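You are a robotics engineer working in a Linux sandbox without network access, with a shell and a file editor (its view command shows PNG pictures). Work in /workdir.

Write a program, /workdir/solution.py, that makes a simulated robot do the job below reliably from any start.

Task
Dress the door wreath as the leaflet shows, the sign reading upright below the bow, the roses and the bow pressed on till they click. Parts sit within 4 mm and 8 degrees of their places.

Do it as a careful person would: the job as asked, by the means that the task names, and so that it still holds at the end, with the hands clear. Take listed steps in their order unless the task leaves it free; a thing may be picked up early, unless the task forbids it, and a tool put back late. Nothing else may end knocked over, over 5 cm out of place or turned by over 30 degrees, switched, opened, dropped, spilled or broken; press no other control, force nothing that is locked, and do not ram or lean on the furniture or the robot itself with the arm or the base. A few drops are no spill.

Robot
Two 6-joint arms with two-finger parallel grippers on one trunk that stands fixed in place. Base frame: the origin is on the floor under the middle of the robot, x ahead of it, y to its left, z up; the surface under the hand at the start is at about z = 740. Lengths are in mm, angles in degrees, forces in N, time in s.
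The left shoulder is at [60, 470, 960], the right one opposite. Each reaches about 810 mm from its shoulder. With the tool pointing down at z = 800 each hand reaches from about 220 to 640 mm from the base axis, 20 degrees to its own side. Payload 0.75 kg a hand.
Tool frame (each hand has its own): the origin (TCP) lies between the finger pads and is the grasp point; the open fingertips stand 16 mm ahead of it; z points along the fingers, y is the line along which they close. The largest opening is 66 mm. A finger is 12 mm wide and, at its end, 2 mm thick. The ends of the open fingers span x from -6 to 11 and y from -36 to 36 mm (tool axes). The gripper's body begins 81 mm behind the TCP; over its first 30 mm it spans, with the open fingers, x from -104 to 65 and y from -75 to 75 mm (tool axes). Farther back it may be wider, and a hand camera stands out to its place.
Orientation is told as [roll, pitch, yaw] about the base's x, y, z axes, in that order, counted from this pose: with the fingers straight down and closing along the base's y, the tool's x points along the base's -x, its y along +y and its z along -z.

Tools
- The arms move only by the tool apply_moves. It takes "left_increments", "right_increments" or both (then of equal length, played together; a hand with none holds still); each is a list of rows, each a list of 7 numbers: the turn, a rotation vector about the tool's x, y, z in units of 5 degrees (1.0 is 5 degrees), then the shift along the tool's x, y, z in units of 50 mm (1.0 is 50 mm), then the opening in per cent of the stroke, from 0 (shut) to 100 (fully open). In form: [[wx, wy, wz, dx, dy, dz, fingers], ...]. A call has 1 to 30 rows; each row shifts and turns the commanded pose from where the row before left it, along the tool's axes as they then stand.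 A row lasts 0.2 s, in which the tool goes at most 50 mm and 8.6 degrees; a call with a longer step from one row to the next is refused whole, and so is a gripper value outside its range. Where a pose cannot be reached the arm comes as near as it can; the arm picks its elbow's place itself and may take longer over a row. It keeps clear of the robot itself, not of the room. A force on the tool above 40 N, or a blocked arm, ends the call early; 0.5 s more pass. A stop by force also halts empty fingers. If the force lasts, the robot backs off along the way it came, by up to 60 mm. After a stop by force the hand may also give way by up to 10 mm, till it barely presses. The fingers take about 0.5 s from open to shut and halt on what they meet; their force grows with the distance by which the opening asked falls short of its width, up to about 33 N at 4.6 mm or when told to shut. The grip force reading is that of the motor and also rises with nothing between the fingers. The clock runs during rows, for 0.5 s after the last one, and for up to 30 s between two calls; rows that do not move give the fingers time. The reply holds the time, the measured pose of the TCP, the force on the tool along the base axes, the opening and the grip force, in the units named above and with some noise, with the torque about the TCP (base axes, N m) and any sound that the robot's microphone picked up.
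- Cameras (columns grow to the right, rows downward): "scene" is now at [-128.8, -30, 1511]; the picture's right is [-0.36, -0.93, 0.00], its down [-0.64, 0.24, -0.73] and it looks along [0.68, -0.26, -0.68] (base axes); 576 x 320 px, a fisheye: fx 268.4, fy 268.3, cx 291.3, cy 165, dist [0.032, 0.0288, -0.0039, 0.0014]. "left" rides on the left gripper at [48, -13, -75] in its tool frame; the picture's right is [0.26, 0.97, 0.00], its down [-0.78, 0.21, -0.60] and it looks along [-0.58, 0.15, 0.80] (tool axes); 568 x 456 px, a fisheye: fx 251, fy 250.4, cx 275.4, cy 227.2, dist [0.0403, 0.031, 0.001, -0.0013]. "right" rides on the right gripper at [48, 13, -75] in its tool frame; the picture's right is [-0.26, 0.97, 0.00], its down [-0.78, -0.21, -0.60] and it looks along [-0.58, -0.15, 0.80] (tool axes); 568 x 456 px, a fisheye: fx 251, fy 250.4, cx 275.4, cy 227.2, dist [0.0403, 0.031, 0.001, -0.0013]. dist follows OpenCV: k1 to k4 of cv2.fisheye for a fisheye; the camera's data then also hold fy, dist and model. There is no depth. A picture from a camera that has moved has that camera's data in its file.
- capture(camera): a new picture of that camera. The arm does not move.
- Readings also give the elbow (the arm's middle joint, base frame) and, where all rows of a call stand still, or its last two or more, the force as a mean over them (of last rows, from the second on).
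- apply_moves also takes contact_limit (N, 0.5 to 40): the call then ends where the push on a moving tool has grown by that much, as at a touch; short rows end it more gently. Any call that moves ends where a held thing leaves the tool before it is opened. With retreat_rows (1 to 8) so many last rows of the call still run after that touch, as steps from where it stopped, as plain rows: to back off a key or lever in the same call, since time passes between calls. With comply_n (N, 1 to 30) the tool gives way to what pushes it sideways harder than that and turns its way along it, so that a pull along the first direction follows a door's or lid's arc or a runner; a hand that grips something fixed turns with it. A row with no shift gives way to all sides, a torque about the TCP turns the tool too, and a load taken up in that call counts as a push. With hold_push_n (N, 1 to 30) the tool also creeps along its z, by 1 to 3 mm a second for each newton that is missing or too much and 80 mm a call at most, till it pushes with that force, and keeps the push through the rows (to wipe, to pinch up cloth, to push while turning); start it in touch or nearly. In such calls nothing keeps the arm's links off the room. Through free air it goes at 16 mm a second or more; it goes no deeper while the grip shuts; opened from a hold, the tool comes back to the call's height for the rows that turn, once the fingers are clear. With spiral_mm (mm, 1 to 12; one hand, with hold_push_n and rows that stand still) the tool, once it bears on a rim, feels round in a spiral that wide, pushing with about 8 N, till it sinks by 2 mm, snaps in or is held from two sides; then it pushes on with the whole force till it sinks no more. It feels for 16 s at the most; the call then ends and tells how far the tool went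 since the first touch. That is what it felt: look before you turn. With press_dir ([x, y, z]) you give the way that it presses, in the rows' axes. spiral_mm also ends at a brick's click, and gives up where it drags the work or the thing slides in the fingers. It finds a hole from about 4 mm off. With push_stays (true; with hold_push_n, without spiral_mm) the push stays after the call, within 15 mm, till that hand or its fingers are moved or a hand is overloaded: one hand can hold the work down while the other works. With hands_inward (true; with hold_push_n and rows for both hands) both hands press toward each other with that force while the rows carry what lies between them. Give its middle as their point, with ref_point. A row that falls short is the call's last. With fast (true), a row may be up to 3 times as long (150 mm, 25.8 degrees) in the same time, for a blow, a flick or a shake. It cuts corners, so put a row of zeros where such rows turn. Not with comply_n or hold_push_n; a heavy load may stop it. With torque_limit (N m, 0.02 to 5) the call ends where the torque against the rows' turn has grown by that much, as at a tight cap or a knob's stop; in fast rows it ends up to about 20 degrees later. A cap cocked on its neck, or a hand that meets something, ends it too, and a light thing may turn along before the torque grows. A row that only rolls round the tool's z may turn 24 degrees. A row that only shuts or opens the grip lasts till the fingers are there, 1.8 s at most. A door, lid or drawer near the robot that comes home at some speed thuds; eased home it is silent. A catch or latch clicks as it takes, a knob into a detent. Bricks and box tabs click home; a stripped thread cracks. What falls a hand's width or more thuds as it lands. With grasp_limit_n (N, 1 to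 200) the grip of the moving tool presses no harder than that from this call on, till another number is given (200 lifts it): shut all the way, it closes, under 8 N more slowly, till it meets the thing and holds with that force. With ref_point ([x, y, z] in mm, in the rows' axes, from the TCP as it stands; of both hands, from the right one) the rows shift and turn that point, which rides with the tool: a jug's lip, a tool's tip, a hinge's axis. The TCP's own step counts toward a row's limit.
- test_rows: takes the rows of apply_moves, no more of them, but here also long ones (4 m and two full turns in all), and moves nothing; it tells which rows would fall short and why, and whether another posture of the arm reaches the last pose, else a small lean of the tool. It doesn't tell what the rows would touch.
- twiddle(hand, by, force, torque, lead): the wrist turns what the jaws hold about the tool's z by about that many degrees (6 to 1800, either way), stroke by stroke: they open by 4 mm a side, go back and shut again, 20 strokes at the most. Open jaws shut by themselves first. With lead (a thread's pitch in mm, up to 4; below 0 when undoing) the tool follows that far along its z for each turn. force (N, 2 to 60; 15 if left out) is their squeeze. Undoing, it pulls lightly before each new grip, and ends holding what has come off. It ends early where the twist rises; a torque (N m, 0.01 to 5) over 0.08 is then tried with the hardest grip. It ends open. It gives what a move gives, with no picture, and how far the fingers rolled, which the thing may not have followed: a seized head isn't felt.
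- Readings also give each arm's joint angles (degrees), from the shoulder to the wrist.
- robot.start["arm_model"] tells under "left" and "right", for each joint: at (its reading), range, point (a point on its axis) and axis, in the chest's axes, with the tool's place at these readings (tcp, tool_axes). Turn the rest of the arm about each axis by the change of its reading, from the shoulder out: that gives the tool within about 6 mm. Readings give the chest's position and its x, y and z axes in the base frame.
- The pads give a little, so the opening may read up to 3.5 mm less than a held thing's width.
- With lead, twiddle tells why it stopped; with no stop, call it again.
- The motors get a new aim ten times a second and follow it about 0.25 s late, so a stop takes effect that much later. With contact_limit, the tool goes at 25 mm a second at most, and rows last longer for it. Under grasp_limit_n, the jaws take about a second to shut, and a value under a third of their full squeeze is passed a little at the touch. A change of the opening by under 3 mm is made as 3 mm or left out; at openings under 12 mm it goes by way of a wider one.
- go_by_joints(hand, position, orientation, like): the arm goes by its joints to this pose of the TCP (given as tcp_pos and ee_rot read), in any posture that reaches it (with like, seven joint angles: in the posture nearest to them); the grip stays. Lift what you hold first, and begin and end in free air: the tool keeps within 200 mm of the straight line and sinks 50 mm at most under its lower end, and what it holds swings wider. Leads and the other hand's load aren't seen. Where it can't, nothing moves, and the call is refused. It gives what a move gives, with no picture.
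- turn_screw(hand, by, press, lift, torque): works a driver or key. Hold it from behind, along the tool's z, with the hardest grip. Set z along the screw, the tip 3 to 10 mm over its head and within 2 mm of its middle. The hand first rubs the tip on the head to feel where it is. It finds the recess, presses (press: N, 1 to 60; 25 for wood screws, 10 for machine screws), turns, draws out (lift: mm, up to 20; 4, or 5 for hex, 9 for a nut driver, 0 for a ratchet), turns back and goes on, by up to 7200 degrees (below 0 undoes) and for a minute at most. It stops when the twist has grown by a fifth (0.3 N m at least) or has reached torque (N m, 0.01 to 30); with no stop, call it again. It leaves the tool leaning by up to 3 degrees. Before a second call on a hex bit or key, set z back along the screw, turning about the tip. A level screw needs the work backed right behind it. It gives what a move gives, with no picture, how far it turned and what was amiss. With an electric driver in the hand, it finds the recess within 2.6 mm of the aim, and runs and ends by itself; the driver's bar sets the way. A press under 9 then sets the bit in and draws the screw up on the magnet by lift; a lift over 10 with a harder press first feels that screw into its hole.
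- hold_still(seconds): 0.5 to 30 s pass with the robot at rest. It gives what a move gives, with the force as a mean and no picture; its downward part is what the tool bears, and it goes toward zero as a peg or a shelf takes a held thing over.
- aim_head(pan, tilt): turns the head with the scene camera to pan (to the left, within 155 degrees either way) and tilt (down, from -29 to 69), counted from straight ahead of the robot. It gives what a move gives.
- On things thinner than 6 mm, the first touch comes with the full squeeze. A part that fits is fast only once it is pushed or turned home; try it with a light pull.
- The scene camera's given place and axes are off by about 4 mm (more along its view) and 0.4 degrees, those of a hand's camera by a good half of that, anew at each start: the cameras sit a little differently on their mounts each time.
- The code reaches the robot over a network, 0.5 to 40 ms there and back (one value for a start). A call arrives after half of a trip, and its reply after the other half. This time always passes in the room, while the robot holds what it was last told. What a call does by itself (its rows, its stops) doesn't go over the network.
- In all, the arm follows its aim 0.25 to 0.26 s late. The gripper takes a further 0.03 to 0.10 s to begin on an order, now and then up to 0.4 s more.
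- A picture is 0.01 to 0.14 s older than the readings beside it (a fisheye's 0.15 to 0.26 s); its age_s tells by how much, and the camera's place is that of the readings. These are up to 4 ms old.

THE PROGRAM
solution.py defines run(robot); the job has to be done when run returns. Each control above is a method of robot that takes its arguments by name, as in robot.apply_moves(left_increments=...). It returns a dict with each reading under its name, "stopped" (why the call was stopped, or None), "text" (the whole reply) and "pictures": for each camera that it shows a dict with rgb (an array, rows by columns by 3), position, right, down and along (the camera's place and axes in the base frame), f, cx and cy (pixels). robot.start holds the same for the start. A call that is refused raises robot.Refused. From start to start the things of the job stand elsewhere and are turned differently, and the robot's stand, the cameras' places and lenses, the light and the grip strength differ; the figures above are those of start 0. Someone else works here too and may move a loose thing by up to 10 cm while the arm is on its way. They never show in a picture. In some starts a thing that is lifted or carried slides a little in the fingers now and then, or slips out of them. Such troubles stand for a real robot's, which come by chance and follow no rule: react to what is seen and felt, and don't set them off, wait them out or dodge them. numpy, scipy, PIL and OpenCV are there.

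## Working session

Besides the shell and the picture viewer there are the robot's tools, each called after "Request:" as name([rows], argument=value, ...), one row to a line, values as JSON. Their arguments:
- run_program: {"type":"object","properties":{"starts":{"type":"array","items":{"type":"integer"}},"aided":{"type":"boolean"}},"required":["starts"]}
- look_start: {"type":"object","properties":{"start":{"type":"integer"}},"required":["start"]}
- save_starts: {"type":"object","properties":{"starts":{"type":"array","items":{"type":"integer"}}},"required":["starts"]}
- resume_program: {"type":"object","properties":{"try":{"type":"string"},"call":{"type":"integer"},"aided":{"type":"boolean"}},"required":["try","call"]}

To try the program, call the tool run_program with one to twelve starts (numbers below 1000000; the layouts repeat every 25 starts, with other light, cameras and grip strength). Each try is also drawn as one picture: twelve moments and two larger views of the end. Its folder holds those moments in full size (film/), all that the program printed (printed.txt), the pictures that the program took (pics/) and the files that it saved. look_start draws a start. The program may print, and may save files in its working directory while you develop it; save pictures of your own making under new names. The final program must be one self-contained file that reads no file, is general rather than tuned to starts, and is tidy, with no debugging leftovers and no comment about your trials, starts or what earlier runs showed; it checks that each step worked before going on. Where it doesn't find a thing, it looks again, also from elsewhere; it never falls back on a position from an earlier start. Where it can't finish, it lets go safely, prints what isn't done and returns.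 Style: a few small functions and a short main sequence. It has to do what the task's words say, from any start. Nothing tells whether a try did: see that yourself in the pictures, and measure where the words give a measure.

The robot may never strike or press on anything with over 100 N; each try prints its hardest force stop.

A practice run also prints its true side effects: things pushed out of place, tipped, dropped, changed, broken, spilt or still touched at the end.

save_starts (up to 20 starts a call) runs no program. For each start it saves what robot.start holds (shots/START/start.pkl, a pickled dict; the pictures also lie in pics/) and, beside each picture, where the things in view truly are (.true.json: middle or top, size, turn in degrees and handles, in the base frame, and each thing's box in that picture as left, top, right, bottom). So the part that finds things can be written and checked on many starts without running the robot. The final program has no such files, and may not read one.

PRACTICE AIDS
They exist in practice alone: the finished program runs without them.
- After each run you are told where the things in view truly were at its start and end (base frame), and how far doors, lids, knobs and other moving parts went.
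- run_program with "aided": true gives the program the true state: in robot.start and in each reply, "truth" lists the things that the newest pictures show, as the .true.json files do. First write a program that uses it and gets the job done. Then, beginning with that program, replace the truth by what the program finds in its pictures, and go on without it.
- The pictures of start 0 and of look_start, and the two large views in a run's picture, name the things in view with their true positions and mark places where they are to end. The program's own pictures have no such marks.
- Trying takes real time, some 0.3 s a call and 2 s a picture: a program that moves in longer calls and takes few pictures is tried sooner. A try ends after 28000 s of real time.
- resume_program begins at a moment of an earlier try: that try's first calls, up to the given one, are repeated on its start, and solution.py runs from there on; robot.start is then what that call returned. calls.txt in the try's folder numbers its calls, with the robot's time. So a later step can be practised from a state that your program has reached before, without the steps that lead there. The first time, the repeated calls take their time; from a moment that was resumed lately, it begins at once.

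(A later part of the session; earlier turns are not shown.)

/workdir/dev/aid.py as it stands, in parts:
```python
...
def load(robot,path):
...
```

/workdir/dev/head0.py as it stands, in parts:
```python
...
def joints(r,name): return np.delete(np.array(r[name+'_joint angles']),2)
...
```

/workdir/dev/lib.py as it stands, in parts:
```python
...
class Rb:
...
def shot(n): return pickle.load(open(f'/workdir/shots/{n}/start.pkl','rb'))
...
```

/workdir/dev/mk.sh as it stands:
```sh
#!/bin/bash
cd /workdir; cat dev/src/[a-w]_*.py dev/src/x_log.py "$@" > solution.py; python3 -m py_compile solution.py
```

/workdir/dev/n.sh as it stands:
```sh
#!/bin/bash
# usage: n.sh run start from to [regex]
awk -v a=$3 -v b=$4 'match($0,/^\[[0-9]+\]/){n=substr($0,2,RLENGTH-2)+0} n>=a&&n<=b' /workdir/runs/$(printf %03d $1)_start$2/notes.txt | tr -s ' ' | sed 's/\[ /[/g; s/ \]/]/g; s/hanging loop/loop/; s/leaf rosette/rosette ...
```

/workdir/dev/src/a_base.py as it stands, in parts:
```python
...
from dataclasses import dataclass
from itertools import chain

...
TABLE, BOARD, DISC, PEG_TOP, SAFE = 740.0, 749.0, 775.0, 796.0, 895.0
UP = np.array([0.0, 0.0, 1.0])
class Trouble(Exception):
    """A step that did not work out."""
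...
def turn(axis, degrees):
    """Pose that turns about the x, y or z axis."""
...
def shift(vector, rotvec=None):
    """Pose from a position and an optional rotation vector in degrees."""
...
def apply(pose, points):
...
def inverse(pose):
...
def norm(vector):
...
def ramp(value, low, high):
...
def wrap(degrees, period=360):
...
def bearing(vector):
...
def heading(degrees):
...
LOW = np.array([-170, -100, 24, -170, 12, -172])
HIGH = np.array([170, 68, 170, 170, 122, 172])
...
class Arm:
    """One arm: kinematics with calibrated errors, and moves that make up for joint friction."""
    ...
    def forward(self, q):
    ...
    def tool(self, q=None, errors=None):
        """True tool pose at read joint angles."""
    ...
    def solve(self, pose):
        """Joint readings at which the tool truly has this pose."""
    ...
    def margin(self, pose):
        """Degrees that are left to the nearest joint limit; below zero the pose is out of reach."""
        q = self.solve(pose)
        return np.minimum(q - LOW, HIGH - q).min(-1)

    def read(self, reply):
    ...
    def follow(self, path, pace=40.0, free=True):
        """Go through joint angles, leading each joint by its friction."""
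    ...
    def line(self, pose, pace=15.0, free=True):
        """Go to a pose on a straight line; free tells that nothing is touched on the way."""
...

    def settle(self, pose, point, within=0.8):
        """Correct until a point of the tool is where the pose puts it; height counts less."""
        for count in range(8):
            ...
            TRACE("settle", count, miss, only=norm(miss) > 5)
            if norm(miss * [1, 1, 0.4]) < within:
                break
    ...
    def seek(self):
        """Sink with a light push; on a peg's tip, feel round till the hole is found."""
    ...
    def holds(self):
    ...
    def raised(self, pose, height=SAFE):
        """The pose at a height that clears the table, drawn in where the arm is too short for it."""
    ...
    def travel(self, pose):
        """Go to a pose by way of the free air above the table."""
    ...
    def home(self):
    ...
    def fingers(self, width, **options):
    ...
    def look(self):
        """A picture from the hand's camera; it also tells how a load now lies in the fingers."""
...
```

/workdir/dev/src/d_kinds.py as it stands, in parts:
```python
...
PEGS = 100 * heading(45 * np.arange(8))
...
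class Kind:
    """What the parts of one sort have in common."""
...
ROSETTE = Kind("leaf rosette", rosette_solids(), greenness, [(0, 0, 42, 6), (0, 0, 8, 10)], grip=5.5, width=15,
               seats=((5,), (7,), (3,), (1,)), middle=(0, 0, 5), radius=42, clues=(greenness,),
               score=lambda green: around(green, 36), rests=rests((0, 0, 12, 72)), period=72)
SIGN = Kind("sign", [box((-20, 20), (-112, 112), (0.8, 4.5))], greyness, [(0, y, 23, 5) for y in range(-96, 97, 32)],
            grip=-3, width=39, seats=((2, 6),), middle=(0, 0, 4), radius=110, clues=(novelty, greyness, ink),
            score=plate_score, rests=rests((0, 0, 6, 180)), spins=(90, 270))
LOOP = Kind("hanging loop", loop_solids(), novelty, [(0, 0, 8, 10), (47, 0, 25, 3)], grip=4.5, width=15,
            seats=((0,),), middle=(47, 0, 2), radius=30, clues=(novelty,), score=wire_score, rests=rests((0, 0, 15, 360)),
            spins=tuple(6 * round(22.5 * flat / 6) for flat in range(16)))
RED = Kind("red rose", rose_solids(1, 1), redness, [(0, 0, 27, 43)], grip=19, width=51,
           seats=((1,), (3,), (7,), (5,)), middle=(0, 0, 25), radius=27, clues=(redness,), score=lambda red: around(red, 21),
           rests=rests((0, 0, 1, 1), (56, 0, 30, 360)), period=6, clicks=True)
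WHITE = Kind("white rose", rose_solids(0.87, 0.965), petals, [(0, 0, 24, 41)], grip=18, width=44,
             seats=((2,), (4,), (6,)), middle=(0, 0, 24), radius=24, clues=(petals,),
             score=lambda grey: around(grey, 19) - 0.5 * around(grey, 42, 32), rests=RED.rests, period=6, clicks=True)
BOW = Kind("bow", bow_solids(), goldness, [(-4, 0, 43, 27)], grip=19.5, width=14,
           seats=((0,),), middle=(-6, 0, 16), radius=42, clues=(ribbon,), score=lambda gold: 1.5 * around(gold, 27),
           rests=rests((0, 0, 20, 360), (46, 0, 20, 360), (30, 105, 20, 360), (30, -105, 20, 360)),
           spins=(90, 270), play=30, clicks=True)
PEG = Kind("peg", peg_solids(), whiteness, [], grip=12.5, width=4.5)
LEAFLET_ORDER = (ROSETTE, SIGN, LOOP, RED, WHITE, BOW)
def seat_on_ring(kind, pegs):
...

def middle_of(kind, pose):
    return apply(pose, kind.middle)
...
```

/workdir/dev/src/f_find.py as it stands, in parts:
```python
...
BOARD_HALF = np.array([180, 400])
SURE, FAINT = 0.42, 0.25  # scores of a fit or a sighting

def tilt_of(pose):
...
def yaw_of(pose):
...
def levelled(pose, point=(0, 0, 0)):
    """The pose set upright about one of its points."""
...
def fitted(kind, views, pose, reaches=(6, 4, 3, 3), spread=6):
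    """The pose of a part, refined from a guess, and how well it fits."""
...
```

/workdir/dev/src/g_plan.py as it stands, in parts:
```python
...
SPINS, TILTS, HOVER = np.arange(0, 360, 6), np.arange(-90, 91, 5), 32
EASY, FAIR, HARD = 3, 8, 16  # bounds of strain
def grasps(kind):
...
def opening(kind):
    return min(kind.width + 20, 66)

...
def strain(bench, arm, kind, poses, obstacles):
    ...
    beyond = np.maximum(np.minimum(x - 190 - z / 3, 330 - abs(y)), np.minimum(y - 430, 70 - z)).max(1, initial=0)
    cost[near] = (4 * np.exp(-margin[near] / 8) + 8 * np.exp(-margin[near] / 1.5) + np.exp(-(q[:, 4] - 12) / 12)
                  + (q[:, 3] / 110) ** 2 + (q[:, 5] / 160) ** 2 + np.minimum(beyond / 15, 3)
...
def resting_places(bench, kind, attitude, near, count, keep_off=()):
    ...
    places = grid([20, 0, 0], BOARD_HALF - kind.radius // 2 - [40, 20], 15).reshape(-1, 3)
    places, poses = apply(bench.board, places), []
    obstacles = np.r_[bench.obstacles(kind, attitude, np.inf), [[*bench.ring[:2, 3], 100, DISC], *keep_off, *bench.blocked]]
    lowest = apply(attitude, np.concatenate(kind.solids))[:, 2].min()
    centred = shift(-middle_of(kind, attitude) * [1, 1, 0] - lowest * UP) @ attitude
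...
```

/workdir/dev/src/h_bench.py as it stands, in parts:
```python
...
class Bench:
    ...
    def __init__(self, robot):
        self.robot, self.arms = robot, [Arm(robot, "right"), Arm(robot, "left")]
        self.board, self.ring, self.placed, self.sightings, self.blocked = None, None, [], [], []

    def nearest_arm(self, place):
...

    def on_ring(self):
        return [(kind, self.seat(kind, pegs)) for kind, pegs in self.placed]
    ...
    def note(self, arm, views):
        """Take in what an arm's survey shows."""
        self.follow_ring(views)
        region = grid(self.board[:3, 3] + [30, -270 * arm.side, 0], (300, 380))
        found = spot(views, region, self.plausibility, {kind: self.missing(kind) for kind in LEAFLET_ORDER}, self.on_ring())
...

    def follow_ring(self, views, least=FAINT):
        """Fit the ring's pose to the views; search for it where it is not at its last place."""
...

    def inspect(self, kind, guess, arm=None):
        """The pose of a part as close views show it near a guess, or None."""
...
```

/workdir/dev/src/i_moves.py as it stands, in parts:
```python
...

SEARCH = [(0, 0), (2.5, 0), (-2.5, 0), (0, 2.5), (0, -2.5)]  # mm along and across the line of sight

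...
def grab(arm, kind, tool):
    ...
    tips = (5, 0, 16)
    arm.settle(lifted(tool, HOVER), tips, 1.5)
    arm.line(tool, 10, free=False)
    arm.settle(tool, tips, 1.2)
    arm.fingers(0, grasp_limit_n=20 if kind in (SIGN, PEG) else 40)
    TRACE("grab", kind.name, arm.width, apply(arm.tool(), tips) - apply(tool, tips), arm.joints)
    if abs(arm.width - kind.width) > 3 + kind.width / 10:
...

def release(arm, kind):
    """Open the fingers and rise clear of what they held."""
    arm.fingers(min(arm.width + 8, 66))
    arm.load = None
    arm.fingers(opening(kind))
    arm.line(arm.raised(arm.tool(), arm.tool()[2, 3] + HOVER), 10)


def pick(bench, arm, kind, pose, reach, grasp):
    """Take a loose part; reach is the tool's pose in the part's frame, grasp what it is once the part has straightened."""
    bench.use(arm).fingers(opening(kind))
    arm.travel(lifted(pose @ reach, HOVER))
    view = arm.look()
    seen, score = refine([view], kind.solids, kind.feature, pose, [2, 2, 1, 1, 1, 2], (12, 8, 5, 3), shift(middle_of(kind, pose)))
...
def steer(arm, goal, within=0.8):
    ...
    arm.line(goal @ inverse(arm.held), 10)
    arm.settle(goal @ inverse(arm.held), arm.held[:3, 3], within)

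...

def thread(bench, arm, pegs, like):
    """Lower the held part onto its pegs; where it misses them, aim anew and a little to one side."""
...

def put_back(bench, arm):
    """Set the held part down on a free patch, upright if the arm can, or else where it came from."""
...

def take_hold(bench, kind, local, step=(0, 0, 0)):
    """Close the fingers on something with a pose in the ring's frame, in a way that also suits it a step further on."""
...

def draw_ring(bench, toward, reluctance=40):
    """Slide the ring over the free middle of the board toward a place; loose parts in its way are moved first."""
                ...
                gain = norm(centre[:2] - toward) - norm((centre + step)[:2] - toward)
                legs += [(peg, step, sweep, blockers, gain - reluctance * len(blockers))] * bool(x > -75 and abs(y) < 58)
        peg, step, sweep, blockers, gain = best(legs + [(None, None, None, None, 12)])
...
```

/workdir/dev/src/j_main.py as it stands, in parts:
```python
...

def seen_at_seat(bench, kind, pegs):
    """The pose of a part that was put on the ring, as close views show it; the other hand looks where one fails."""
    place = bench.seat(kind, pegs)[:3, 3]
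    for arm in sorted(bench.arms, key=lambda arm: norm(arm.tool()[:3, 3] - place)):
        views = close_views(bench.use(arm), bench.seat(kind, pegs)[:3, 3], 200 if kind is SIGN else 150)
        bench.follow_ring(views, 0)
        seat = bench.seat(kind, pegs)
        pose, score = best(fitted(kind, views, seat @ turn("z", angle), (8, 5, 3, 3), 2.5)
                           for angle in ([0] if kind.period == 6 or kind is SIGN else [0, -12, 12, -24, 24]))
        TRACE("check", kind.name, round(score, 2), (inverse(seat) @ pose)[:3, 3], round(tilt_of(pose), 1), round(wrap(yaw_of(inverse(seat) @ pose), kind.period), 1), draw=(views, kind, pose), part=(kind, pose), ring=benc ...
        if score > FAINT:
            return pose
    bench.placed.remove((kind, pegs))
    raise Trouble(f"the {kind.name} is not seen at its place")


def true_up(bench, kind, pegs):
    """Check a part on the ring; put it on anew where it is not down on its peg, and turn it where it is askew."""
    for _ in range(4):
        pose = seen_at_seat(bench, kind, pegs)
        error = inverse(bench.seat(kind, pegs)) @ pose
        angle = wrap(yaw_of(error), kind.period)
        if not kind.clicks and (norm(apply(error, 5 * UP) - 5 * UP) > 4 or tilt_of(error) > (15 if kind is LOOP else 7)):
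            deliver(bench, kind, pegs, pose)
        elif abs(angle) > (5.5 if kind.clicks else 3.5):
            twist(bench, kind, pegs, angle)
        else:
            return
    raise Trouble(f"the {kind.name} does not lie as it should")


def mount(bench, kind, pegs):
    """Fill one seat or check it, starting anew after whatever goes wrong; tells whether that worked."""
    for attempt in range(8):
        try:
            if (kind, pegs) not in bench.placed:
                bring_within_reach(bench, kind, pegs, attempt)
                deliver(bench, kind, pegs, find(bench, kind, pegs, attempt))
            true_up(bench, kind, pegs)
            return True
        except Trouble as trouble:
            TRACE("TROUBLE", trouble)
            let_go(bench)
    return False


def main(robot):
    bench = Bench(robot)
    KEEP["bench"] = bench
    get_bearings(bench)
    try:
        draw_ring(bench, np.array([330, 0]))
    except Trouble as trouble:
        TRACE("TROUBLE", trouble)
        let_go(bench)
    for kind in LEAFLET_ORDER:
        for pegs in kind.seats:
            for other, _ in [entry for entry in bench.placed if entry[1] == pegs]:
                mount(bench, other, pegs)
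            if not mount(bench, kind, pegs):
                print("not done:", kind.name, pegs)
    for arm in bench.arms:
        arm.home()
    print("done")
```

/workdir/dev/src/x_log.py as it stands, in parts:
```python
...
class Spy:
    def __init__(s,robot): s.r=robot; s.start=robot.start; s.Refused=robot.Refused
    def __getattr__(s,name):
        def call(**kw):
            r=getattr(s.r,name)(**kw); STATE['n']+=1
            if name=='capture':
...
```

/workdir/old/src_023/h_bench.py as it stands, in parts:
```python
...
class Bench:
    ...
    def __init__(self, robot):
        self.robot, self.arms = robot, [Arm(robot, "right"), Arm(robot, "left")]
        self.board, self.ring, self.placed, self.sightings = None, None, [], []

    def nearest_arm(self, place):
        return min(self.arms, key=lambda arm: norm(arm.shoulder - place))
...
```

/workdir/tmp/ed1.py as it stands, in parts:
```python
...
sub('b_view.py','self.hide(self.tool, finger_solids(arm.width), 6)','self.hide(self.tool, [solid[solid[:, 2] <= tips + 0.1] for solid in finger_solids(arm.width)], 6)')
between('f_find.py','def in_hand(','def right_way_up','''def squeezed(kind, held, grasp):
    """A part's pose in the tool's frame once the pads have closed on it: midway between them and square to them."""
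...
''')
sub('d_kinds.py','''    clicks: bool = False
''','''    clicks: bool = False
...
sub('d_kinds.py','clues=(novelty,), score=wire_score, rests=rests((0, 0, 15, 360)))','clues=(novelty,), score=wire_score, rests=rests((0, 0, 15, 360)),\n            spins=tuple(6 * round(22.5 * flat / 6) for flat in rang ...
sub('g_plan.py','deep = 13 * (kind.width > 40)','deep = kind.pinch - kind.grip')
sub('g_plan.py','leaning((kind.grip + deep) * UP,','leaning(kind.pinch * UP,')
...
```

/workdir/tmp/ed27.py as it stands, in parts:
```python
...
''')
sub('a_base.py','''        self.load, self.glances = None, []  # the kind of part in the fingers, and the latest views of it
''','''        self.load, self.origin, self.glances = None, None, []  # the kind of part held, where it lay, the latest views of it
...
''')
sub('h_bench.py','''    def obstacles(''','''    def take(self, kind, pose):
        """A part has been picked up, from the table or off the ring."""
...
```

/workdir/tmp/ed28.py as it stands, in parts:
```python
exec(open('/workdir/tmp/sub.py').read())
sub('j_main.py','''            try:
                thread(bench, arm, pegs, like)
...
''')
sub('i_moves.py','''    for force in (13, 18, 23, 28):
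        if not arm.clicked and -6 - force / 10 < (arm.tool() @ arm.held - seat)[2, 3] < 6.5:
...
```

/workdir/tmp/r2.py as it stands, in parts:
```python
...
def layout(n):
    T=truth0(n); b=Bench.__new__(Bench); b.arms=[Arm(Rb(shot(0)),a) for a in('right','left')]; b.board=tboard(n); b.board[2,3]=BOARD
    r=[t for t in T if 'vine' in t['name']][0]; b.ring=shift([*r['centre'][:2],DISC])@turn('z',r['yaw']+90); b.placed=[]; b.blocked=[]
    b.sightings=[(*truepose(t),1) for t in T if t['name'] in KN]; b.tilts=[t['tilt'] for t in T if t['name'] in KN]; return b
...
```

```bash
cd /workdir; python3 - <<'E'
import pickle
L=pickle.load(open('/workdir/runs/027_start10/log.pkl','rb')); c=0
for n,(name,kw,r) in enumerate(L,1):
    if 'body' in r['text'] and c<3: c+=1; print(n,[l for l in r['text'].split('\n') if 'body' in l],r.get('right_tcp_pos'),r.get('right_ee_rot'))
import glob
for d in sorted(glob.glob('/workdir/runs/027_start*')):
    L=pickle.load(open(d+'/log.pkl','rb')); print(d[-2:],[n for n,(a,k,r) in enumerate(L,1) if 'body' in r['text']][:8],end=' ')
E
W=150 dev/n.sh 27 8 790 850 "ring " | cut -c1-120;  W=150 dev/n.sh 27 10 790 940 "ring |TROUB|check|hover|plan" | cut -c1-130
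```

```text
3173 ["right hand out of reach, approached as far as the arm can: row 3 (row 3: the arm would meet the robot's body; short by 0.0 mm and 0.0 degrees)"] [222.6, -65.3, 797.3] [2.2, -5.3, 78.2]
3187 ["right hand out of reach, approached as far as the arm can: row 3 (row 3: the arm would meet the robot's body; short by 0.0 mm and 0.0 degrees)"] [224.7, -87.1, 789.2] [2.0, -5.4, 81.0]
3267 ["right hand out of reach, approached as far as the arm can: row 3 (row 3: the arm would meet the robot's body; short by 0.0 mm and 0.0 degrees)"] [218.1, -70.0, 809.3] [1.2, -0.4, 77.2]
10 [3173, 3187, 3267, 3283, 3284, 3298, 3299, 3386] 11 [] 13 [] 14 [] 15 [1424, 1506, 1606, 1705, 1787, 1886, 1930, 2030] 16 [] 17 [] t4 [] t6 [] t7 [] t8 [] t9 [] [798] ring 0.45 [435.9 22.5 773.3] -0.6 [-2.8 -4 -0.2] ringerr [3.9 -1.5] 0.4 #110
[802] ring 0.47 [436 22.8 773.2] -0.7 [0.1 0.3 -0.1] ringerr [4 -1.2] 0.3 #112
[824] ring 0.13 [437.2 20.8 775] -0.3 [1.2 -2 1.8] ringerr [-11.8 -0.2] -8.3 #114
[828] ring 0.13 [435.8 22.6 775.2] -1.3 [-0.3 -0.2 2] ringerr [-28.2 -2.4] -8.3 #116
[799] plan rosette 1 left 2.9
[818] ring 0.52 [414.5 -9.5 774.9] -89.9 [-0.1 -0 -1] ringerr [-2.5 -0.5] 0.1 #102
[819] TROUBLE the left arm stopped short: out of reach
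[858] ring 0.4 [414.2 -9.5 776.5] -45.0 [-0.3 0 1.5] ringerr [-2.8 -0.5] 0.0 #104
[872] plan rosette 1 left 2.6
[891] ring 0.44 [433.4 5.5 775] -13.7 [19.1 15 -1.5] ringerr [16.4 14.5] -13.7 #111
[894] ring 0.41 [433.7 5.4 774.6] -14.0 [0.3 -0.1 -0.4] ringerr [16.7 14.4] -14.0 #113
[899] hover [0.2 0.5 26.5] [47 46 69 -24 39 49] TRUE [36.1 -5.4 26] tilt 1 yaw -14
[921] ring 0.41 [414.5 -9 775.1] -45.0 [-19.1 -14.5 0.4] ringerr [-2.5 -0] 0.0 #114
[921] check rosette 0.25 [5.4 -2 -7.4] 6.2 -13.0 ringerr [-2.5 -0] 0.0 parterr [29.9 65.7 -7.4] T 0 yaw 28 #117
[936] ring 0.26 [414.4 -9.7 775.2] -45.0 [-0.1 -0.6 0.1] ringerr [-2.6 -0.7] -0.0 #118
[936] check rosette 0.21 [-0.4 3.4 -1.6] 14.9 0.9 ringerr [-2.6 -0.7] -0.0 parterr [-10.9 -63.7 33.2] T 25 yaw 29 #121
[936] TROUBLE the rosette is not seen at its place
```

```bash
cd /workdir; python3 - <<'E'
import re,glob,numpy as np
R={}
for d in sorted(glob.glob('runs/027_start*')):
    if d.endswith('t10'): continue
    L=[l for l in open(d+'/notes.txt').read().split('\n') if 'in_hand' not in l and 'settle' not in l]
    for i,l in enumerate(L):
        m=re.match(r'\[(\d+)\] ring ([\d.]+) ',l)
        if m and i+2<len(L):
            nx=L[i+1].split(); k=nx[1] if nx[1]!='ring' else ('first' if 'hover' in L[i+2] else 'x')
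            if k=='check': k+=nx[2][:3]
            R.setdefault(k,[]).append((float(m[2]),d.split('start')[1]+'@'+m[1]))
for k,v in R.items(): v.sort(); s=np.array([x[0] for x in v]); print(k,len(v),np.percentile(s,[5,25,50,90]).round(2),v[:4])
C={}
for d in sorted(glob.glob('runs/027_start*')):
    if d.endswith('t10'): continue
    for l in open(d+'/notes.txt'):
        m=re.match(r'\[(\d+)\] (check|in_hand|inspect|last look) (\D+) ([\d.]+) ',l)
        if m: C.setdefault((m[2],m[3]),[]).append(float(m[4]))
for k,v in sorted(C.items()): print(k,len(v),np.sort(v)[:4],np.percentile(v,[10,50,90]).round(2))
E
```

```text
note 241 [0.49 0.53 0.56 0.66] [(0.46, '8@576'), (0.47, '6@868'), (0.48, '17@1604'), (0.48, '17@820')]
grab 64 [0.31 0.4  0.52 0.61] [(0.29, '15@453'), (0.3, '6@275'), (0.31, '6@636'), (0.31, '7@464')]
reach 9 [0.63 0.67 0.68 0.7 ] [(0.61, '6@184'), (0.65, '16@178'), (0.67, '4@158'), (0.67, '9@157')]
first 175 [0.42 0.5  0.53 0.61] [(0.15, '7@398'), (0.17, '13@388'), (0.17, '7@508'), (0.21, '6@437')]
hover 176 [0.44 0.5  0.53 0.62] [(0.13, '8@828'), (0.4, '4@2194'), (0.4, '6@440'), (0.4, '8@2391')]
checklea 112 [0.37 0.45 0.5  0.56] [(0.31, '7@490'), (0.32, '15@447'), (0.35, '6@268'), (0.35, '6@630')]
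checksig 11 [0.5  0.52 0.54 0.57] [(0.49, '6@749'), (0.5, '8@645'), (0.51, '16@581'), (0.52, '13@581')]
checkhan 36 [0.45 0.52 0.53 0.57] [(0.43, '13@1346'), (0.44, '8@880'), (0.45, '17@1415'), (0.48, '6@839')]
checkred 44 [0.49 0.53 0.55 0.58] [(0.48, '17@1053'), (0.48, '6@1020'), (0.49, '6@1246'), (0.5, '6@927')]
checkwhi 32 [0.44 0.48 0.52 0.56] [(0.42, '6@1511'), (0.43, '6@1413'), (0.44, '9@1344'), (0.45, '11@1339')]
x 13 [0.5  0.53 0.55 0.6 ] [(0.49, '9@1495'), (0.5, '16@1495'), (0.52, '11@1496'), (0.53, '16@1138')]
checkbow 11 [0.46 0.48 0.5  0.54] [(0.46, '17@1669'), (0.47, '16@1774'), (0.47, '6@1648'), (0.48, '11@1683')]
take 5 [0.58 0.61 0.62 0.7 ] [(0.57, '14@1492'), (0.61, '15@254'), (0.62, '6@159'), (0.65, '16@153')]
>> 1 [0.13 0.13 0.13 0.13] [(0.13, '8@824')]
('check', 'bow') 11 [0.44 0.45 0.45 0.45] [0.45 0.46 0.5 ]
('check', 'hanging loop') 36 [0.18 0.22 0.31 0.33] [0.35 0.46 0.49]
('check', 'leaf rosette') 112 [0.41 0.42 0.43 0.43] [0.45 0.48 0.52]
('check', 'red rose') 44 [0.5  0.53 0.53 0.54] [0.55 0.59 0.64]
('check', 'sign') 11 [0.72 0.72 0.73 0.75] [0.72 0.76 0.78]
('check', 'white rose') 32 [0.32 0.33 0.34 0.34] [0.34 0.39 0.45]
('in_hand', 'bow') 63 [0.13 0.15 0.16 0.16] [0.19 0.38 0.42]
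('in_hand', 'hanging loop') 51 [0.25 0.3  0.3  0.31] [0.36 0.5  0.59]
('in_hand', 'leaf rosette') 195 [0.11 0.11 0.19 0.2 ] [0.45 0.51 0.55]
('in_hand', 'red rose') 136 [0.35 0.38 0.38 0.41] [0.48 0.54 0.61]
('in_hand', 'sign') 37 [0.62 0.63 0.66 0.67] [0.67 0.74 0.78]
('in_hand', 'white rose') 104 [0.22 0.24 0.24 0.25] [0.28 0.39 0.47]
('inspect', 'bow') 21 [0.36 0.47 0.47 0.49] [0.47 0.54 0.57]
('inspect', 'hanging loop') 67 [0.11 0.16 0.17 0.18] [0.18 0.21 0.51]
('inspect', 'leaf rosette') 81 [0.34 0.47 0.48 0.48] [0.49 0.55 0.57]
('inspect', 'red rose') 45 [0.53 0.55 0.58 0.6 ] [0.6  0.64 0.68]
('inspect', 'sign') 11 [0.6  0.67 0.72 0.72] [0.67 0.73 0.74]
('inspect', 'white rose') 45 [0.18 0.18 0.18 0.19] [0.33 0.51 0.58]
('last look', 'bow') 21 [0.37 0.41 0.43 0.43] [0.43 0.45 0.48]
('last look', 'hanging loop') 16 [0.32 0.39 0.41 0.44] [0.4  0.48 0.53]
('last look', 'leaf rosette') 76 [0.07 0.07 0.09 0.34] [0.5  0.55 0.59]
('last look', 'red rose') 45 [0.44 0.47 0.47 0.47] [0.49 0.55 0.61]
('last look', 'sign') 11 [0.74 0.75 0.75 0.76] [0.75 0.78 0.79]
('last look', 'white rose') 32 [0.28 0.3  0.31 0.33] [0.33 0.46 0.53]
```

```bash
cd /workdir; cat > tmp/bias.py <<'E'
exec(open('/workdir/dev/lib.py').read())
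import re
A={a:Arm(Rb(shot(0)),a) for a in('left','right')}; R={}
for run in sys.argv[1:]:
  for d in sorted(glob.glob(f'/workdir/runs/{int(run):03d}_start*')):
    if d.endswith('027_start10'): continue
    L=pickle.load(open(d+'/log.pkl','rb')); first=False
    for l in open(d+'/notes.txt'):
        m=re.match(r'\[(\d+)\] (.*)',l)
        if not m: continue
        if m[2].startswith('grab'): kind=m[2][5:8]; first=True
        if m[2].startswith('hover') and first:
            first=False
            if 'TRUE' not in l: continue
            v=[np.array(x.split(),float) for x in re.findall(r'\[([-\d. e+]+)\]',m[2])]; a=L[int(m[1])-1][1]['camera']; T=A[a].forward(v[1]); 
            sight=bearing(T[:3,3]-(T@A[a].mount)[:3,3]); e=apply(turn('z',-sight),v[2]-v[0]*[0,0,1]); e[1]*=A[a].side
            R.setdefault((kind,a),[]).append(e)
for k,v in sorted(R.items()): v=np.array(v); print(k,len(v),'mean',v.mean(0).round(1),'sd',v.std(0).round(1),'max',norm(v[:,:2]).max().round(1),'corr',np.corrcoef(v[:,0],v[:,2])[0,1].round(2) if len(v)>2 else '')
E
python3 tmp/bias.py 27; for s in 4 6 7 9 11 13 14 15 16 17; do W=100 dev/n.sh 27 $s 0 9999 "in_hand rosette 0.[012]" | sed "s/^/$s /"; done
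```

```text
('bow', 'left') 2 mean [ 3.3  1.3 -5.7] sd [0.  0.6 1.8] max 3.7 corr 
('bow', 'right') 10 mean [ 1.   0.9 -2.2] sd [0.9 1.6 1.6] max 3.0 corr -0.1
('han', 'left') 2 mean [ 2.2 -0.4 -2.2] sd [1.4 0.1 0.9] max 3.7 corr 
('han', 'right') 11 mean [ 1.8 -0.4 -3.2] sd [1.1 0.6 1.4] max 3.1 corr -0.37
('lea', 'left') 44 mean [ 0.3  0.1 -0.7] sd [1.1 0.9 0.9] max 2.7 corr -0.2
('red', 'left') 4 mean [ 0.7  0.9 -0.8] sd [1.  1.2 1.7] max 2.5 corr -0.98
('red', 'right') 40 mean [ 0.6  0.1 -0.7] sd [1.4 1.2 1.4] max 3.5 corr -0.57
('sig', 'left') 11 mean [ 1.   0.7 -1. ] sd [1.  1.  0.8] max 3.2 corr -0.61
('whi', 'left') 1 mean [ 2.2  0.  -1.3] sd [0. 0. 0.] max 2.2 corr 
('whi', 'right') 31 mean [ 0.8  0.1 -1.4] sd [1.5 1.  0.9] max 4.4 corr -0.42
4 [1066] in_hand rosette 0.11 [1.4 0 0.2] [-1.2 -0.1 2.4] #127
4 [1071] in_hand rosette 0.11 [1.2 -0.3 0.3] [-1.1 -0.1 3.2] #128
14 [372] in_hand rosette 0.25 [-0.8 -0 1.6] [-4.1 0.8 4.2] #43
14 [375] in_hand rosette 0.25 [-0.7 -0.1 1.6] [-3.9 0.6 4.6] #45
15 [423] in_hand rosette 0.25 [0 0.6 -0.2] [-2.1 -0.1 1.4] #44
```

```bash
cd /workdir; python3 dev/tries.py 27 sig | cut -c1-170 | head -13;  python3 dev/tries.py 27 lea | grep -v " 1 OK" | cut -c1-170 | head -5; python3 dev/tries.py 27 han | cut -c1-150 | head -15; W=100 dev/n.sh 27 9 600 670 "hover|sink|slide"; W=140 dev/n.sh 27 4 1515 1580 "TROUB|inspect|note|grab"
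```

```text
10 1091 sig [51, 51, 58, 11, 58, -47] (0,-1,z-1,t1)3sssss (1,1,z-3,t1)3sssss (0,6,z-1,t0)5sssss (3,0,z0,t0)2sssss 5 OK
11 658 sig [52, 50, 60, 6, 56, -50] (-1,-1,z-1,t1)1ss 1 OK
13 541 sig [49, 50, 61, 13, 56, -50] (1,-1,z-2,t1)2sss 1 OK
14 958 sig [47, 47, 64, 7, 58, -46] (1,0,z-1,t1)2ss 1 OK
15 609 sig [45, 41, 75, 1, 61, -47] (-1,-1,z-1,t1)1ssss 1 OK
16 543 sig [49, 38, 81, 0, 65, -38] (1,-2,z-1,t1)2ss 1 OK
17 561 sig [54, 45, 67, 1, 66, -36] (-1,-3,z-2,t1)-1s 1 OK
4 2002 sig [43, 57, 53, 39, 49, -70] (-1,1,z1,t0)3sssss 1 OK
6 705 sig [55, 49, 59, -2, 70, -35] (-2,-1,z-1,t1)4ssss 1 OK
7 662 sig [48, 47, 65, 10, 58, -44] (-1,-1,z-0,t0)1sssss 1 OK
8 606 sig [46, 49, 61, 10, 62, -48] (-1,-2,z-0,t0)3s 1 OK
9 603 sig [50, 49, 63, 14, 49, -50] (0,-1,z-2,t1)2sssss (0,-5,z-2,t2)10 (-1,1,z-2,t2)2s 3 OK
lea 111111211111111141111111111111111211111111111111111
10 1569 lea [62, 48, 60, -1, 52, 5] (2,9,z9,t1)3sssss (-1,-2,z6,t6)3s 2 OK
14 319 lea [52, 56, 50, -6, 43, 11] (2,-0,z-2,t2)9 (4,-2,z-1,t1)9 (-0,0,z-5,t6)5sssss (3,0,z-6,t7)1ss 4 OK
4 1869 lea [43, 52, 57, -3, 42, 3] (2,-2,z0,t0)6 (1,-3,z-0,t0)2s 2 OK
lea 111111211111111141111111111111111211111111111111111
sig 511111111113
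10 1288 han [40, 51, 59, 23, 43, -40] (-2,-2,z-7,t9)2s 1 OK
10 4820 han [48, 37, 81, 1, 46, 4] ()2ss 1 OK
11 746 han [40, 51, 61, 24, 38, -41] (0,0,z-2,t2)-1s 1 OK
13 626 han [43, 54, 53, 15, 44, -32] (2,0,z-2,t2)4s 1 OK
13 1358 han [43, 53, 55, 12, 45, -29] (2,2,z-4,t3)3s 1 OK
14 1042 han [41, 57, 56, 44, 28, -58] (2,2,z-4,t2)2s 1 OK
15 719 han [47, 59, 47, 3, 39, -3] (3,1,z-2,t3)-2s 1 OK
16 676 han [30, 39, 84, 43, 46, -85] (1,-1,z-1,t2)0s 1 OK
16 1429 han [38, 39, 79, 14, 44, -20] (3,-2,z-3,t1)2s 1 OK
17 646 han [42, 55, 56, 41, 47, -68] (-0,-0,z-4,t2)0s 1 OK
4 2089 han [41, 61, 38, -7, 61, 19] (2,-0,z-1,t1)-2s 1 OK
6 798 han [41, 55, 52, 33, 53, -61] (-0,1,z-2,t2)2s 1 OK
7 753 han [43, 59, 46, 19, 44, -31] (2,2,z-4,t2)1ss 1 OK
8 735 han [43, 58, 48, 12, 41, -14] (2,2,z-3,t4)11 (4,4,z-3,t3)9 ()4sssss ()0sssss 5 OK
9 721 han [41, 52, 58, 14, 42, -15] (3,1,z-6,t4)1s 1 OK
[617] hover [-0.1 -0.1 24.1] [50 49 63 14 49 -50] TRUE [0 -1 22] tilt 1 yaw 0
[618] sink 2.11
[619] slide 0 [3.1 -2.3 11.7]
[621] slide 90 [4 -0.2 11.6]
[623] slide 180 [0.8 -0.4 6]
[625] slide 270 [3.7 -1.8 6.7]
[627] slide 360 [4.1 0.4 6.4]
[641] hover [-0.6 -0.3 25.2] [50 48 65 18 45 -53] TRUE [0 -5 23] tilt 2 yaw 1
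[642] sink 10.3
[655] hover [-0.3 -0.1 26.2] [50 47 67 18 45 -53] TRUE [-1 1 24] tilt 2 yaw 1
[656] sink 2.19
[657] slide 0 [0.7 -0.6 2.1]
[1520] grab rosette 13.9 [-1.1 -0.5 -0.1] [32.8 43.2 81.6 -0.7 41.3 0.9]
[1524] TROUBLE the left arm stopped short: stopped in row 6 (left hand): the held thing left the tool; the commanded pose is now the measure
[1549] note left [('lea', 521, 294, 0.78), ('lea', 626, 231, 0.78), ('lea', 521, 162, 0.77), ('sig', 425, 201, 0.83), ('whi', 347, -153, 0.4
[1563] inspect rosette 0.54 [622.2 231.2 749.6] 0 71 parterr [-0.8 -3 0.6] T 0 yaw 0 #193
[1574] grab rosette 13.9 [1.3 -0.3 -0.4] [22.4 50.7 68.9 1.2 36.8 -4.9]
```

```bash
cd /workdir; cp -r dev/src old/src_027; cat > tmp/ed29.py <<'E'
exec(open('/workdir/tmp/sub.py').read())
sub('a_base.py','''        """Degrees that are left to the nearest joint limit; below zero the pose is out of reach."""
        q = self.solve(pose)
        return np.minimum(q - LOW, HIGH - q).min(-1)
''','''        """Degrees left to the nearest joint limit, or as good as that to the trunk; below zero the pose is out of reach."""
        q, (x, y, _) = self.solve(pose), np.moveaxis(apply(pose, (0, 0, -200)), -1, 0)
        return np.minimum(np.minimum(q - LOW, HIGH - q).min(-1), (x - 180 - 55 * ramp(abs(y), 250, 130)) / 4)
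''')
sub('a_base.py','''    def settle(self, pose, point, within=0.8):
        """Correct until a point of the tool is where the pose puts it; height counts less."""''','''    def settle(self, pose, point, within=0.8, height=2.0):
        """Correct until a point of the tool is where the pose puts it, within so much on the level and in height."""''')
sub('a_base.py','if norm(miss * [1, 1, 0.4]) < within:','if norm(miss / [within, within, height]) < 1:')
sub('i_moves.py','tips, 1.5)','tips, 1.5, 4)')
sub('i_moves.py','arm.settle(tool, tips, 1.2)','arm.settle(tool, tips, 1.4, 3 if kind.width > 40 else 1.5)')
sub('i_moves.py','arm.held[:3, 3], within)','arm.held[:3, 3], within, 2.5 * within)')
sub('i_moves.py','kind in (SIGN, PEG) else 40','kind in (SIGN, PEG, LEAF, WIRE) else 40')
between('i_moves.py','def release(','def pick(','''def release(arm, kind):
    """Open the fingers, only a little over a flat part, and rise clear of what they held."""
    arm.fingers(min(arm.width + (14 if kind.clicks else 7), 66))
    arm.load = None
    arm.line(arm.raised(arm.tool(), arm.tool()[2, 3] + HOVER), 10)
    arm.fingers(opening(kind))


''')
sub('g_plan.py','return min(kind.width + 20, 66)','return min(kind.width + (14 if kind.grip < 10 else 20), 66)')
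sub('i_moves.py','''    bench.use(arm).fingers(opening(kind))
    arm.travel(lifted(pose @ reach, HOVER))
''','''    bench.failed.append(pose @ reach)
    bench.use(arm).fingers(opening(kind))
    arm.travel(lifted(pose @ reach, HOVER))
''')
sub('i_moves.py','''10, free=False)
    arm.look()
''','''10, free=False)
    arm.look()
    bench.failed.pop()
''')
sub('g_plan.py','''    cost[near] = (4 *''','''    tried = sum(4 * (norm((poses[near] - pose)[:, :3, 3]) < 40) * (norm((poses[near] - pose)[:, :3, :3].reshape(-1, 9)) < 0.6)
                for pose in bench.failed)
    cost[near] = (tried + 4 *''')
sub('h_bench.py','''        self.board, self.ring, self.placed, self.sightings, self.blocked = None, None, [], [], []
''','''        self.board, self.ring, self.placed, self.sightings = None, None, [], []
        self.blocked, self.failed, self.misses = [], [], 0  # resting places, grasps and aims that did not work
''')
between('h_bench.py','    def follow_ring(','    def inspect(','''    def follow_ring(self, views, whole=False):
        """Fit the ring's pose to the views and tell whether it fits; views of the whole ring also show where it has gone."""
        marks = self.marks()

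        def tried(place, yaw):
            return refine(views, *marks, shift([*place[:2], DISC]) @ turn("z", yaw), [5, 5, 1, 0.3, 0.3, 3], (12, 8, 5, 3, 3))

        pose, score = tried(self.ring[:3, 3], yaw_of(self.ring))
        if whole and score < SURE:
            place = ring_centre(views, self.ring[:3, 3], 150)[0]
            pose, score = best([(pose, score + 0.03)] + [tried(place, yaw_of(self.ring) + angle) for angle in range(-21, 22, 7)])
        TRACE("ring", round(score, 2), pose[:3, 3], round(yaw_of(pose), 1), (pose - self.ring)[:3, 3], ring=pose, draw=(views[-1:], marks[0], pose))
        if score > LIKELY:
            self.ring = pose
        return score > LIKELY

    def find_ring(self, arm):
        if not self.follow_ring(close_views(arm, self.ring[:3, 3], 230), whole=True):
            raise Trouble("the ring is not in sight")

''')
sub('h_bench.py','''        self.follow_ring(views)
        region''','''        self.follow_ring(views, whole=True)
        region''')
sub('f_find.py','SURE, FAINT = 0.42, 0.25','SURE, LIKELY, FAINT = 0.42, 0.3, 0.25')
sub('h_bench.py','''    def on_ring(self):''','''    def pinned(self, pegs):
        """Whether something has clicked onto these pegs."""
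        return any(kind.clicks and others[0] in pegs for kind, others in self.placed)

    def on_ring(self):''')
sub('g_plan.py','''    places, poses = apply(bench.board, places), []
    obstacles = np.r_[bench.obstacles(kind, attitude, np.inf), [[*bench.ring[:2, 3], 100, DISC], *keep_off, *bench.blocked]]
''','''    places, centre, poses = apply(bench.board, places), bench.ring[:3, 3] - (DISC - BOARD) * UP, []
    places = np.array([*places[norm(places - centre) > 100]] + [centre] * (kind is ROSETTE))
    obstacles = np.array([*bench.obstacles(kind, attitude, np.inf), *keep_off, *bench.blocked])
''')
sub('d_kinds.py','''LEAFLET_ORDER''','''LEAF = Kind("leaf", [], None, [], grip=1, width=24, spins=(0, 180))
WIRE = Kind("wire", [], None, [], grip=-4, width=3, spins=(90, 270))
LEAFLET_ORDER''')
sub('d_kinds.py','''def middle_of(''','''def handles(kind, pose):
    """(kind, upright pose) of the places by which a part on its peg can be turned."""
    if kind is ROSETTE:
        return [(LEAF, levelled(pose @ turn("z", angle - 90) @ shift([30, 0, 0]))) for angle in range(0, 360, 72)]
    if kind is LOOP:
        return [(WIRE, levelled(pose @ shift([47, 0, 1]) @ turn("z", angle) @ shift([22.5, 0, 0]))) for angle in range(-90, 91, 15)]
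    return [(kind, levelled(pose))]


def middle_of(''')
sub('i_moves.py','SEARCH = [(0, 0), (2.5, 0), (-2.5, 0), (0, 2.5), (0, -2.5)]','SEARCH = [(-1, 0), (-3, 0), (1, 0), (-1, 2), (-1, 0), (-1, -2)]')
between('i_moves.py','def thread(','def put_back','''def approach(bench, arm, local):
    """Go above a tool pose that is given in the ring's frame; a view from there, to which the ring has been fitted."""
    for again in (False, True):
        arm.travel(arm.raised(bench.ring @ local))
        view = arm.look()
        if bench.follow_ring([view]) or again:
            return view
        bench.find_ring(arm)


def thread(bench, arm, pegs, like):
    """Lower the held part onto its pegs. After a miss, aim a little to one side; the loop and the bow need a new grasp then."""
    kind = arm.load
    local, tips = seat_on_ring(kind, pegs) @ like, PEG_TOP - DISC - 11.5 * kind.clicks
    for _ in range(1 if kind in (LOOP, BOW) else 3):
        view = approach(bench, arm, local @ inverse(arm.held))
        steer(arm, lifted(bench.ring @ local, tips + 9), 2)
        bench.follow_ring([view, arm.look()])
        sight = turn("z", bearing((bench.ring @ local - view.pose)[:3, 3]))
        seat = shift(apply(sight, (*SEARCH[bench.misses % len(SEARCH)], 0))) @ bench.ring @ local
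        steer(arm, lifted(seat, tips + 5))
        TRACE("hover", (arm.tool() @ arm.held - seat)[:3, 3], arm.joints.round(), look=arm, pegs=pegs)
        lag = sink(arm, lifted(seat, tips - 9.5 * (not kind.clicks)))
        TRACE("sink", lag)
        if press_home(arm, seat) if kind.clicks else lag < 5.5 and slide_home(arm, seat):
            bench.misses = 0
            return
        bench.misses += 1
        arm.line(lifted(arm.tool(), (seat - arm.tool() @ arm.held)[2, 3] + tips + 9), 5, free=False)
    raise Trouble(f"the {kind.name} would not go onto its peg")


''')
between('i_moves.py','def take_hold(','def draw_ring','''def take_hold(bench, holds, step=(0, 0, 0)):
    """Close the fingers on the easiest of some (kind, pose) on the ring, in a way that also suits it a step further on."""
    moved = copy(bench)
    moved.ring = shift(step) @ bench.ring
    costs = [[table(bench, arm, kind, pose) + table(moved, arm, kind, shift(step) @ pose) for kind, pose in holds] for arm in bench.arms]
    side, hold, spin, tilt = np.unravel_index(np.argmin(costs), np.shape(costs))
    arm, (kind, pose) = bench.arms[side], holds[hold]
    TRACE("take hold", kind.name, step, arm.name, hold, np.min(costs))
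    if np.min(costs) > 2 * HARD:
        raise Trouble(f"the {kind.name} on the ring is out of reach")
    local = inverse(bench.ring) @ pose @ grasps(kind)[spin, tilt]
    bench.failed.append(bench.ring @ local)
    bench.use(arm).fingers(opening(kind))
    approach(bench, arm, local)
    arm.line(lifted(bench.ring @ local, HOVER))
    grab(arm, kind, bench.ring @ local)
    bench.failed.pop()
    return arm, kind


def twist(bench, kind, pegs, pose, angle):
    """Turn a part on its peg back by the angle that it is off."""
    others = copy(bench)
    others.placed = [entry for entry in bench.placed if entry != (kind, pegs)]
    arm, handle = take_hold(others, handles(kind, pose))
    seat = others.seat(kind, pegs)
    arm.line(seat @ turn("z", -angle) @ inverse(seat) @ arm.tool(), 5, free=False)
    release(arm, handle)


def pull(bench, peg, step):
    """Slide the ring by one of its pegs, or by the rose on it."""
    rose = [(kind, bench.seat(kind, pegs)) for kind, pegs in bench.placed if kind.clicks and peg in pegs]
    arm, handle = take_hold(bench, rose or [(PEG, bench.ring @ shift(PEGS[peg]))], step)
    arm.line(shift(step) @ arm.tool(), 6, free=False)
    bench.ring = shift(step) @ bench.ring
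    release(arm, handle)
    bench.find_ring(arm)


''')
sub('i_moves.py','''* bool(x > -75 and abs(y) < 58)''','''* bool(free)''')
sub('i_moves.py','''                legs += [''','''                free = x > -75 and abs(y) < 58 and SIGN not in (kind for kind, _ in blockers)
                legs += [''')
between('j_main.py','def seen_at_seat','def mount','''def seen_at_seat(bench, kind, pegs):
    """The pose of a part on its pegs as close views show it, or None; the other hand looks where one fails."""
    middle = middle_of(kind, bench.seat(kind, pegs))
    for arm in sorted(bench.arms, key=lambda arm: norm(arm.tool()[:3, 3] - middle)):
        views = close_views(bench.use(arm), middle, 200 if kind is SIGN else 150)
        bench.follow_ring(views, whole=True)
        for view, (other, pose) in product(views, bench.on_ring()):
            view.hide(pose, other.solids * (other.clicks and not kind.clicks), 2)
        seat = bench.seat(kind, pegs)
        starts = [lifted(seat, 10)] + [seat @ turn("z", angle) for angle in (0, -12, 12, -24, 24)]
        pose, score = best(refine(views, kind.solids, kind.feature, start, [1.5, 1.5, 2, 3, 4, 5]) for start in starts)
        TRACE("check", kind.name, round(score, 2), (inverse(seat) @ pose)[:3, 3], round(tilt_of(pose), 1), round(wrap(yaw_of(inverse(seat) @ pose), kind.period), 1), draw=(views, kind, pose), part=(kind, pose), ring=bench.ring)
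        if score > LIKELY:
            return pose


def true_up(bench, kind, pegs):
    """Check a part on the ring: put it on anew where it is not down on its peg, and turn it where it is askew."""
    pinned = bench.pinned(pegs)
    for _ in range(4):
        pose = seen_at_seat(bench, kind, pegs)
        if pose is None:
            bench.placed = [entry for entry in bench.placed if pinned or entry != (kind, pegs)]
            raise Trouble(f"the {kind.name} is not seen at its place")
        error = inverse(bench.seat(kind, pegs)) @ pose
        angle = wrap(yaw_of(error), kind.period)
        if not pinned and (norm(error[:3, 3]) > 5 or tilt_of(error) > (15 if kind is LOOP else 3 if kind is SIGN else 7)):
            deliver(bench, kind, pegs, pose)
        elif abs(angle) > (5.5 if kind is BOW else 4.5):
            twist(bench, kind, pegs, pose, angle)
        else:
            return
    raise Trouble(f"the {kind.name} does not lie as it should")


''')
between('j_main.py','def mount',None,'''def mount(bench, kind, pegs):
    """Fill one seat or check it, starting anew after whatever goes wrong; tells whether the part is there."""
    for attempt in range(8):
        try:
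            if (kind, pegs) not in bench.placed:
                bring_within_reach(bench, kind, pegs, attempt)
                deliver(bench, kind, pegs, find(bench, kind, pegs, attempt))
            if kind not in (RED, WHITE):
                true_up(bench, kind, pegs)
            return True
        except Trouble as trouble:
            TRACE("TROUBLE", trouble)
            let_go(bench)
            if attempt > 0 and bench.pinned(pegs):
                break
    return (kind, pegs) in bench.placed


def main(robot):
    bench = Bench(robot)
    KEEP["bench"] = bench
    get_bearings(bench)
    try:
        draw_ring(bench, np.array([330, 0]))
    except Trouble as trouble:
        TRACE("TROUBLE", trouble)
        let_go(bench)
    for kind in (ROSETTE, SIGN, LOOP, RED, ROSETTE, WHITE, BOW, ROSETTE, LOOP):
        for pegs in kind.seats:
            if not mount(bench, kind, pegs):
                return print("not done:", kind.name, pegs)
    for arm in bench.arms:
        arm.home()
    print("done")


''')
sub('a_base.py','from itertools import chain','from itertools import chain, product')
sub('x_log.py',"r=getattr(s.r,name)(**kw); STATE['n']+=1","""assert STATE['n']<KEEP.get('limit',2700),'too many calls'
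            r=getattr(s.r,name)(**kw); STATE['n']+=1""")
sub('x_log.py',"s.Refused=robot.Refused","s.Refused=robot.Refused")
E
python3 tmp/ed29.py; sed -i 's/b.blocked=\[\]/b.blocked=[]; b.failed=[]; b.misses=0/' tmp/r2.py
cat > dev/e14.py <<'E'
def main(robot):
    bench=KEEP['bench']=Bench(robot); get_bearings(bench); draw_ring(bench,np.array([330,0]))
    OUT=[]; kind=SIGN; pegs=(2,6); rng=np.random.default_rng(int(robot.start['left_tcp_pos'][0]*10))
    def truth(arm):
        robot.capture(camera=arm.name); t=[t for t in STATE['truth'] if 'sign' in t['name']]
        return (t[0]['foot_top_z'],t[0]['tilt']) if t else None
    pose=find(bench,kind,pegs,0)
    for grasp in range(4):
      arm,_,_,like=carry(bench,kind,pose,[[(bench.seat(kind,pegs),0)]]); local=seat_on_ring(kind,pegs)@like
      methods=list(rng.permutation(['old','rock','seek','circle','rock2']))+['drop']
      for method in methods:
        for k in range(3):
            view=approach(bench,arm,local@inverse(arm.held)); steer(arm,lifted(bench.ring@local,30),2); bench.follow_ring([view,arm.look()])
            sight=turn('z',bearing((bench.ring@local-view.pose)[:3,3])); seat=shift(apply(sight,(*SEARCH[k],0)))@bench.ring@local
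            steer(arm,lifted(seat,26)); lag=sink(arm,lifted(seat,11.5))
            if lag<5.5: break
            arm.line(lifted(arm.tool(),15),5,free=False)
        z=lambda: round((arm.tool()@arm.held-seat)[2,3],1); zs=[z()]; r0=STATE['ring'].copy()
        if method=='old':
            for angle in range(0,450,90):
                lag=sink(arm,shift(1.5*(angle>0)*heading(angle)-0.5*UP)@seat); zs.append(z())
                if lag<4.5: break
                sink(arm,shift(1.5*heading(angle+90)+14*UP)@seat)
        elif method in('rock','rock2'):
            a=1.5 if method=='rock' else 3
            for angle in (a,-a,a,-a,0):
                sink(arm,lifted(seat,max(z()-6,-1))@turn('z',angle)); zs.append(z())
                if z()<3.5: break
        elif method=='seek':
            arm.seek(); zs.append(z())
            if z()>4: arm.seek(); zs.append(z())
        elif method=='circle':
            for rep in range(3):
                top=z()
                path=[shift(2.5*heading(45*i)+max(top-3-i*.5,-1)*UP)@seat@turn('z',1.2*np.sin(i*1.3))@inverse(arm.held) for i in range(9)]
                arm.follow([arm.solve(p) for p in path],5,free=False); zs.append(z())
                if z()<3.5: break
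        else:
            sink(arm,lifted(seat,6)); zs.append(z()); release(arm,kind)
        OUT.append((method,zs,truth(arm),(STATE['ring']-r0)[:2,3].round().tolist())); say('EXP',*OUT[-1])
        if method!='drop': arm.line(lifted(arm.tool(),30-z()),5,free=False)
      bench.find_ring(arm); pose=bench.inspect(kind,bench.seat(kind,pegs),arm)
E
dev/mk.sh dev/e14.py; python3 tmp/undef.py solution.py; cat > tmp/t29.py <<'E'
exec(open('/workdir/tmp/r2.py').read().split("if __name__")[0])
for ring in ((430,-30),(465,-60),(385,25),(370,90),(420,30)):
    b=layout(0); b.ring[:2,3]=ring; b.sightings=[]; out=[]
    for stage,kinds in(('flat',LEAFLET_ORDER[:3]),('red',LEAFLET_ORDER[:4]),('all',LEAFLET_ORDER)):
        out.append(stage)
        for k,pg in [(ROSETTE,p) for p in ROSETTE.seats]+[(LOOP,(0,))]:
            b.placed=[(kk,p) for kk in kinds for p in kk.seats if (kk,p)!=(k,pg)]
            out.append(round(float(min(table(b,a,h,p).min() for a in b.arms for h,p in handles(k,b.seat(k,pg)))),1))
    print(ring,*out)
E
python3 tmp/t29.py
```

```text
unused ['PEG_NAMES', 'run']
(430, -30) flat 2.1 2.4 1.9 2.7 1.4 red 3.4 3.4 3.4 3.7 5.8 all 3.4 3.4 3.4 10.8 12.5
(465, -60) flat 2.0 2.5 1.6 2.9 1.5 red 3.4 3.4 3.3 4.4 9.1 all 3.4 3.4 3.3 inf inf
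(385, 25) flat 2.2 2.5 2.1 2.1 0.9 red 3.6 3.4 3.5 3.3 1.7 all 3.6 3.4 4.1 3.8 5.5
(370, 90) flat 2.3 2.1 2.1 1.9 0.5 red 3.5 3.4 3.6 3.3 0.6 all 3.5 4.1 3.9 3.6 1.7
(420, 30) flat 2.1 2.8 2.0 2.3 1.2 red 3.3 3.7 3.5 3.3 3.5 all 3.3 3.7 3.5 4.3 10.8
```

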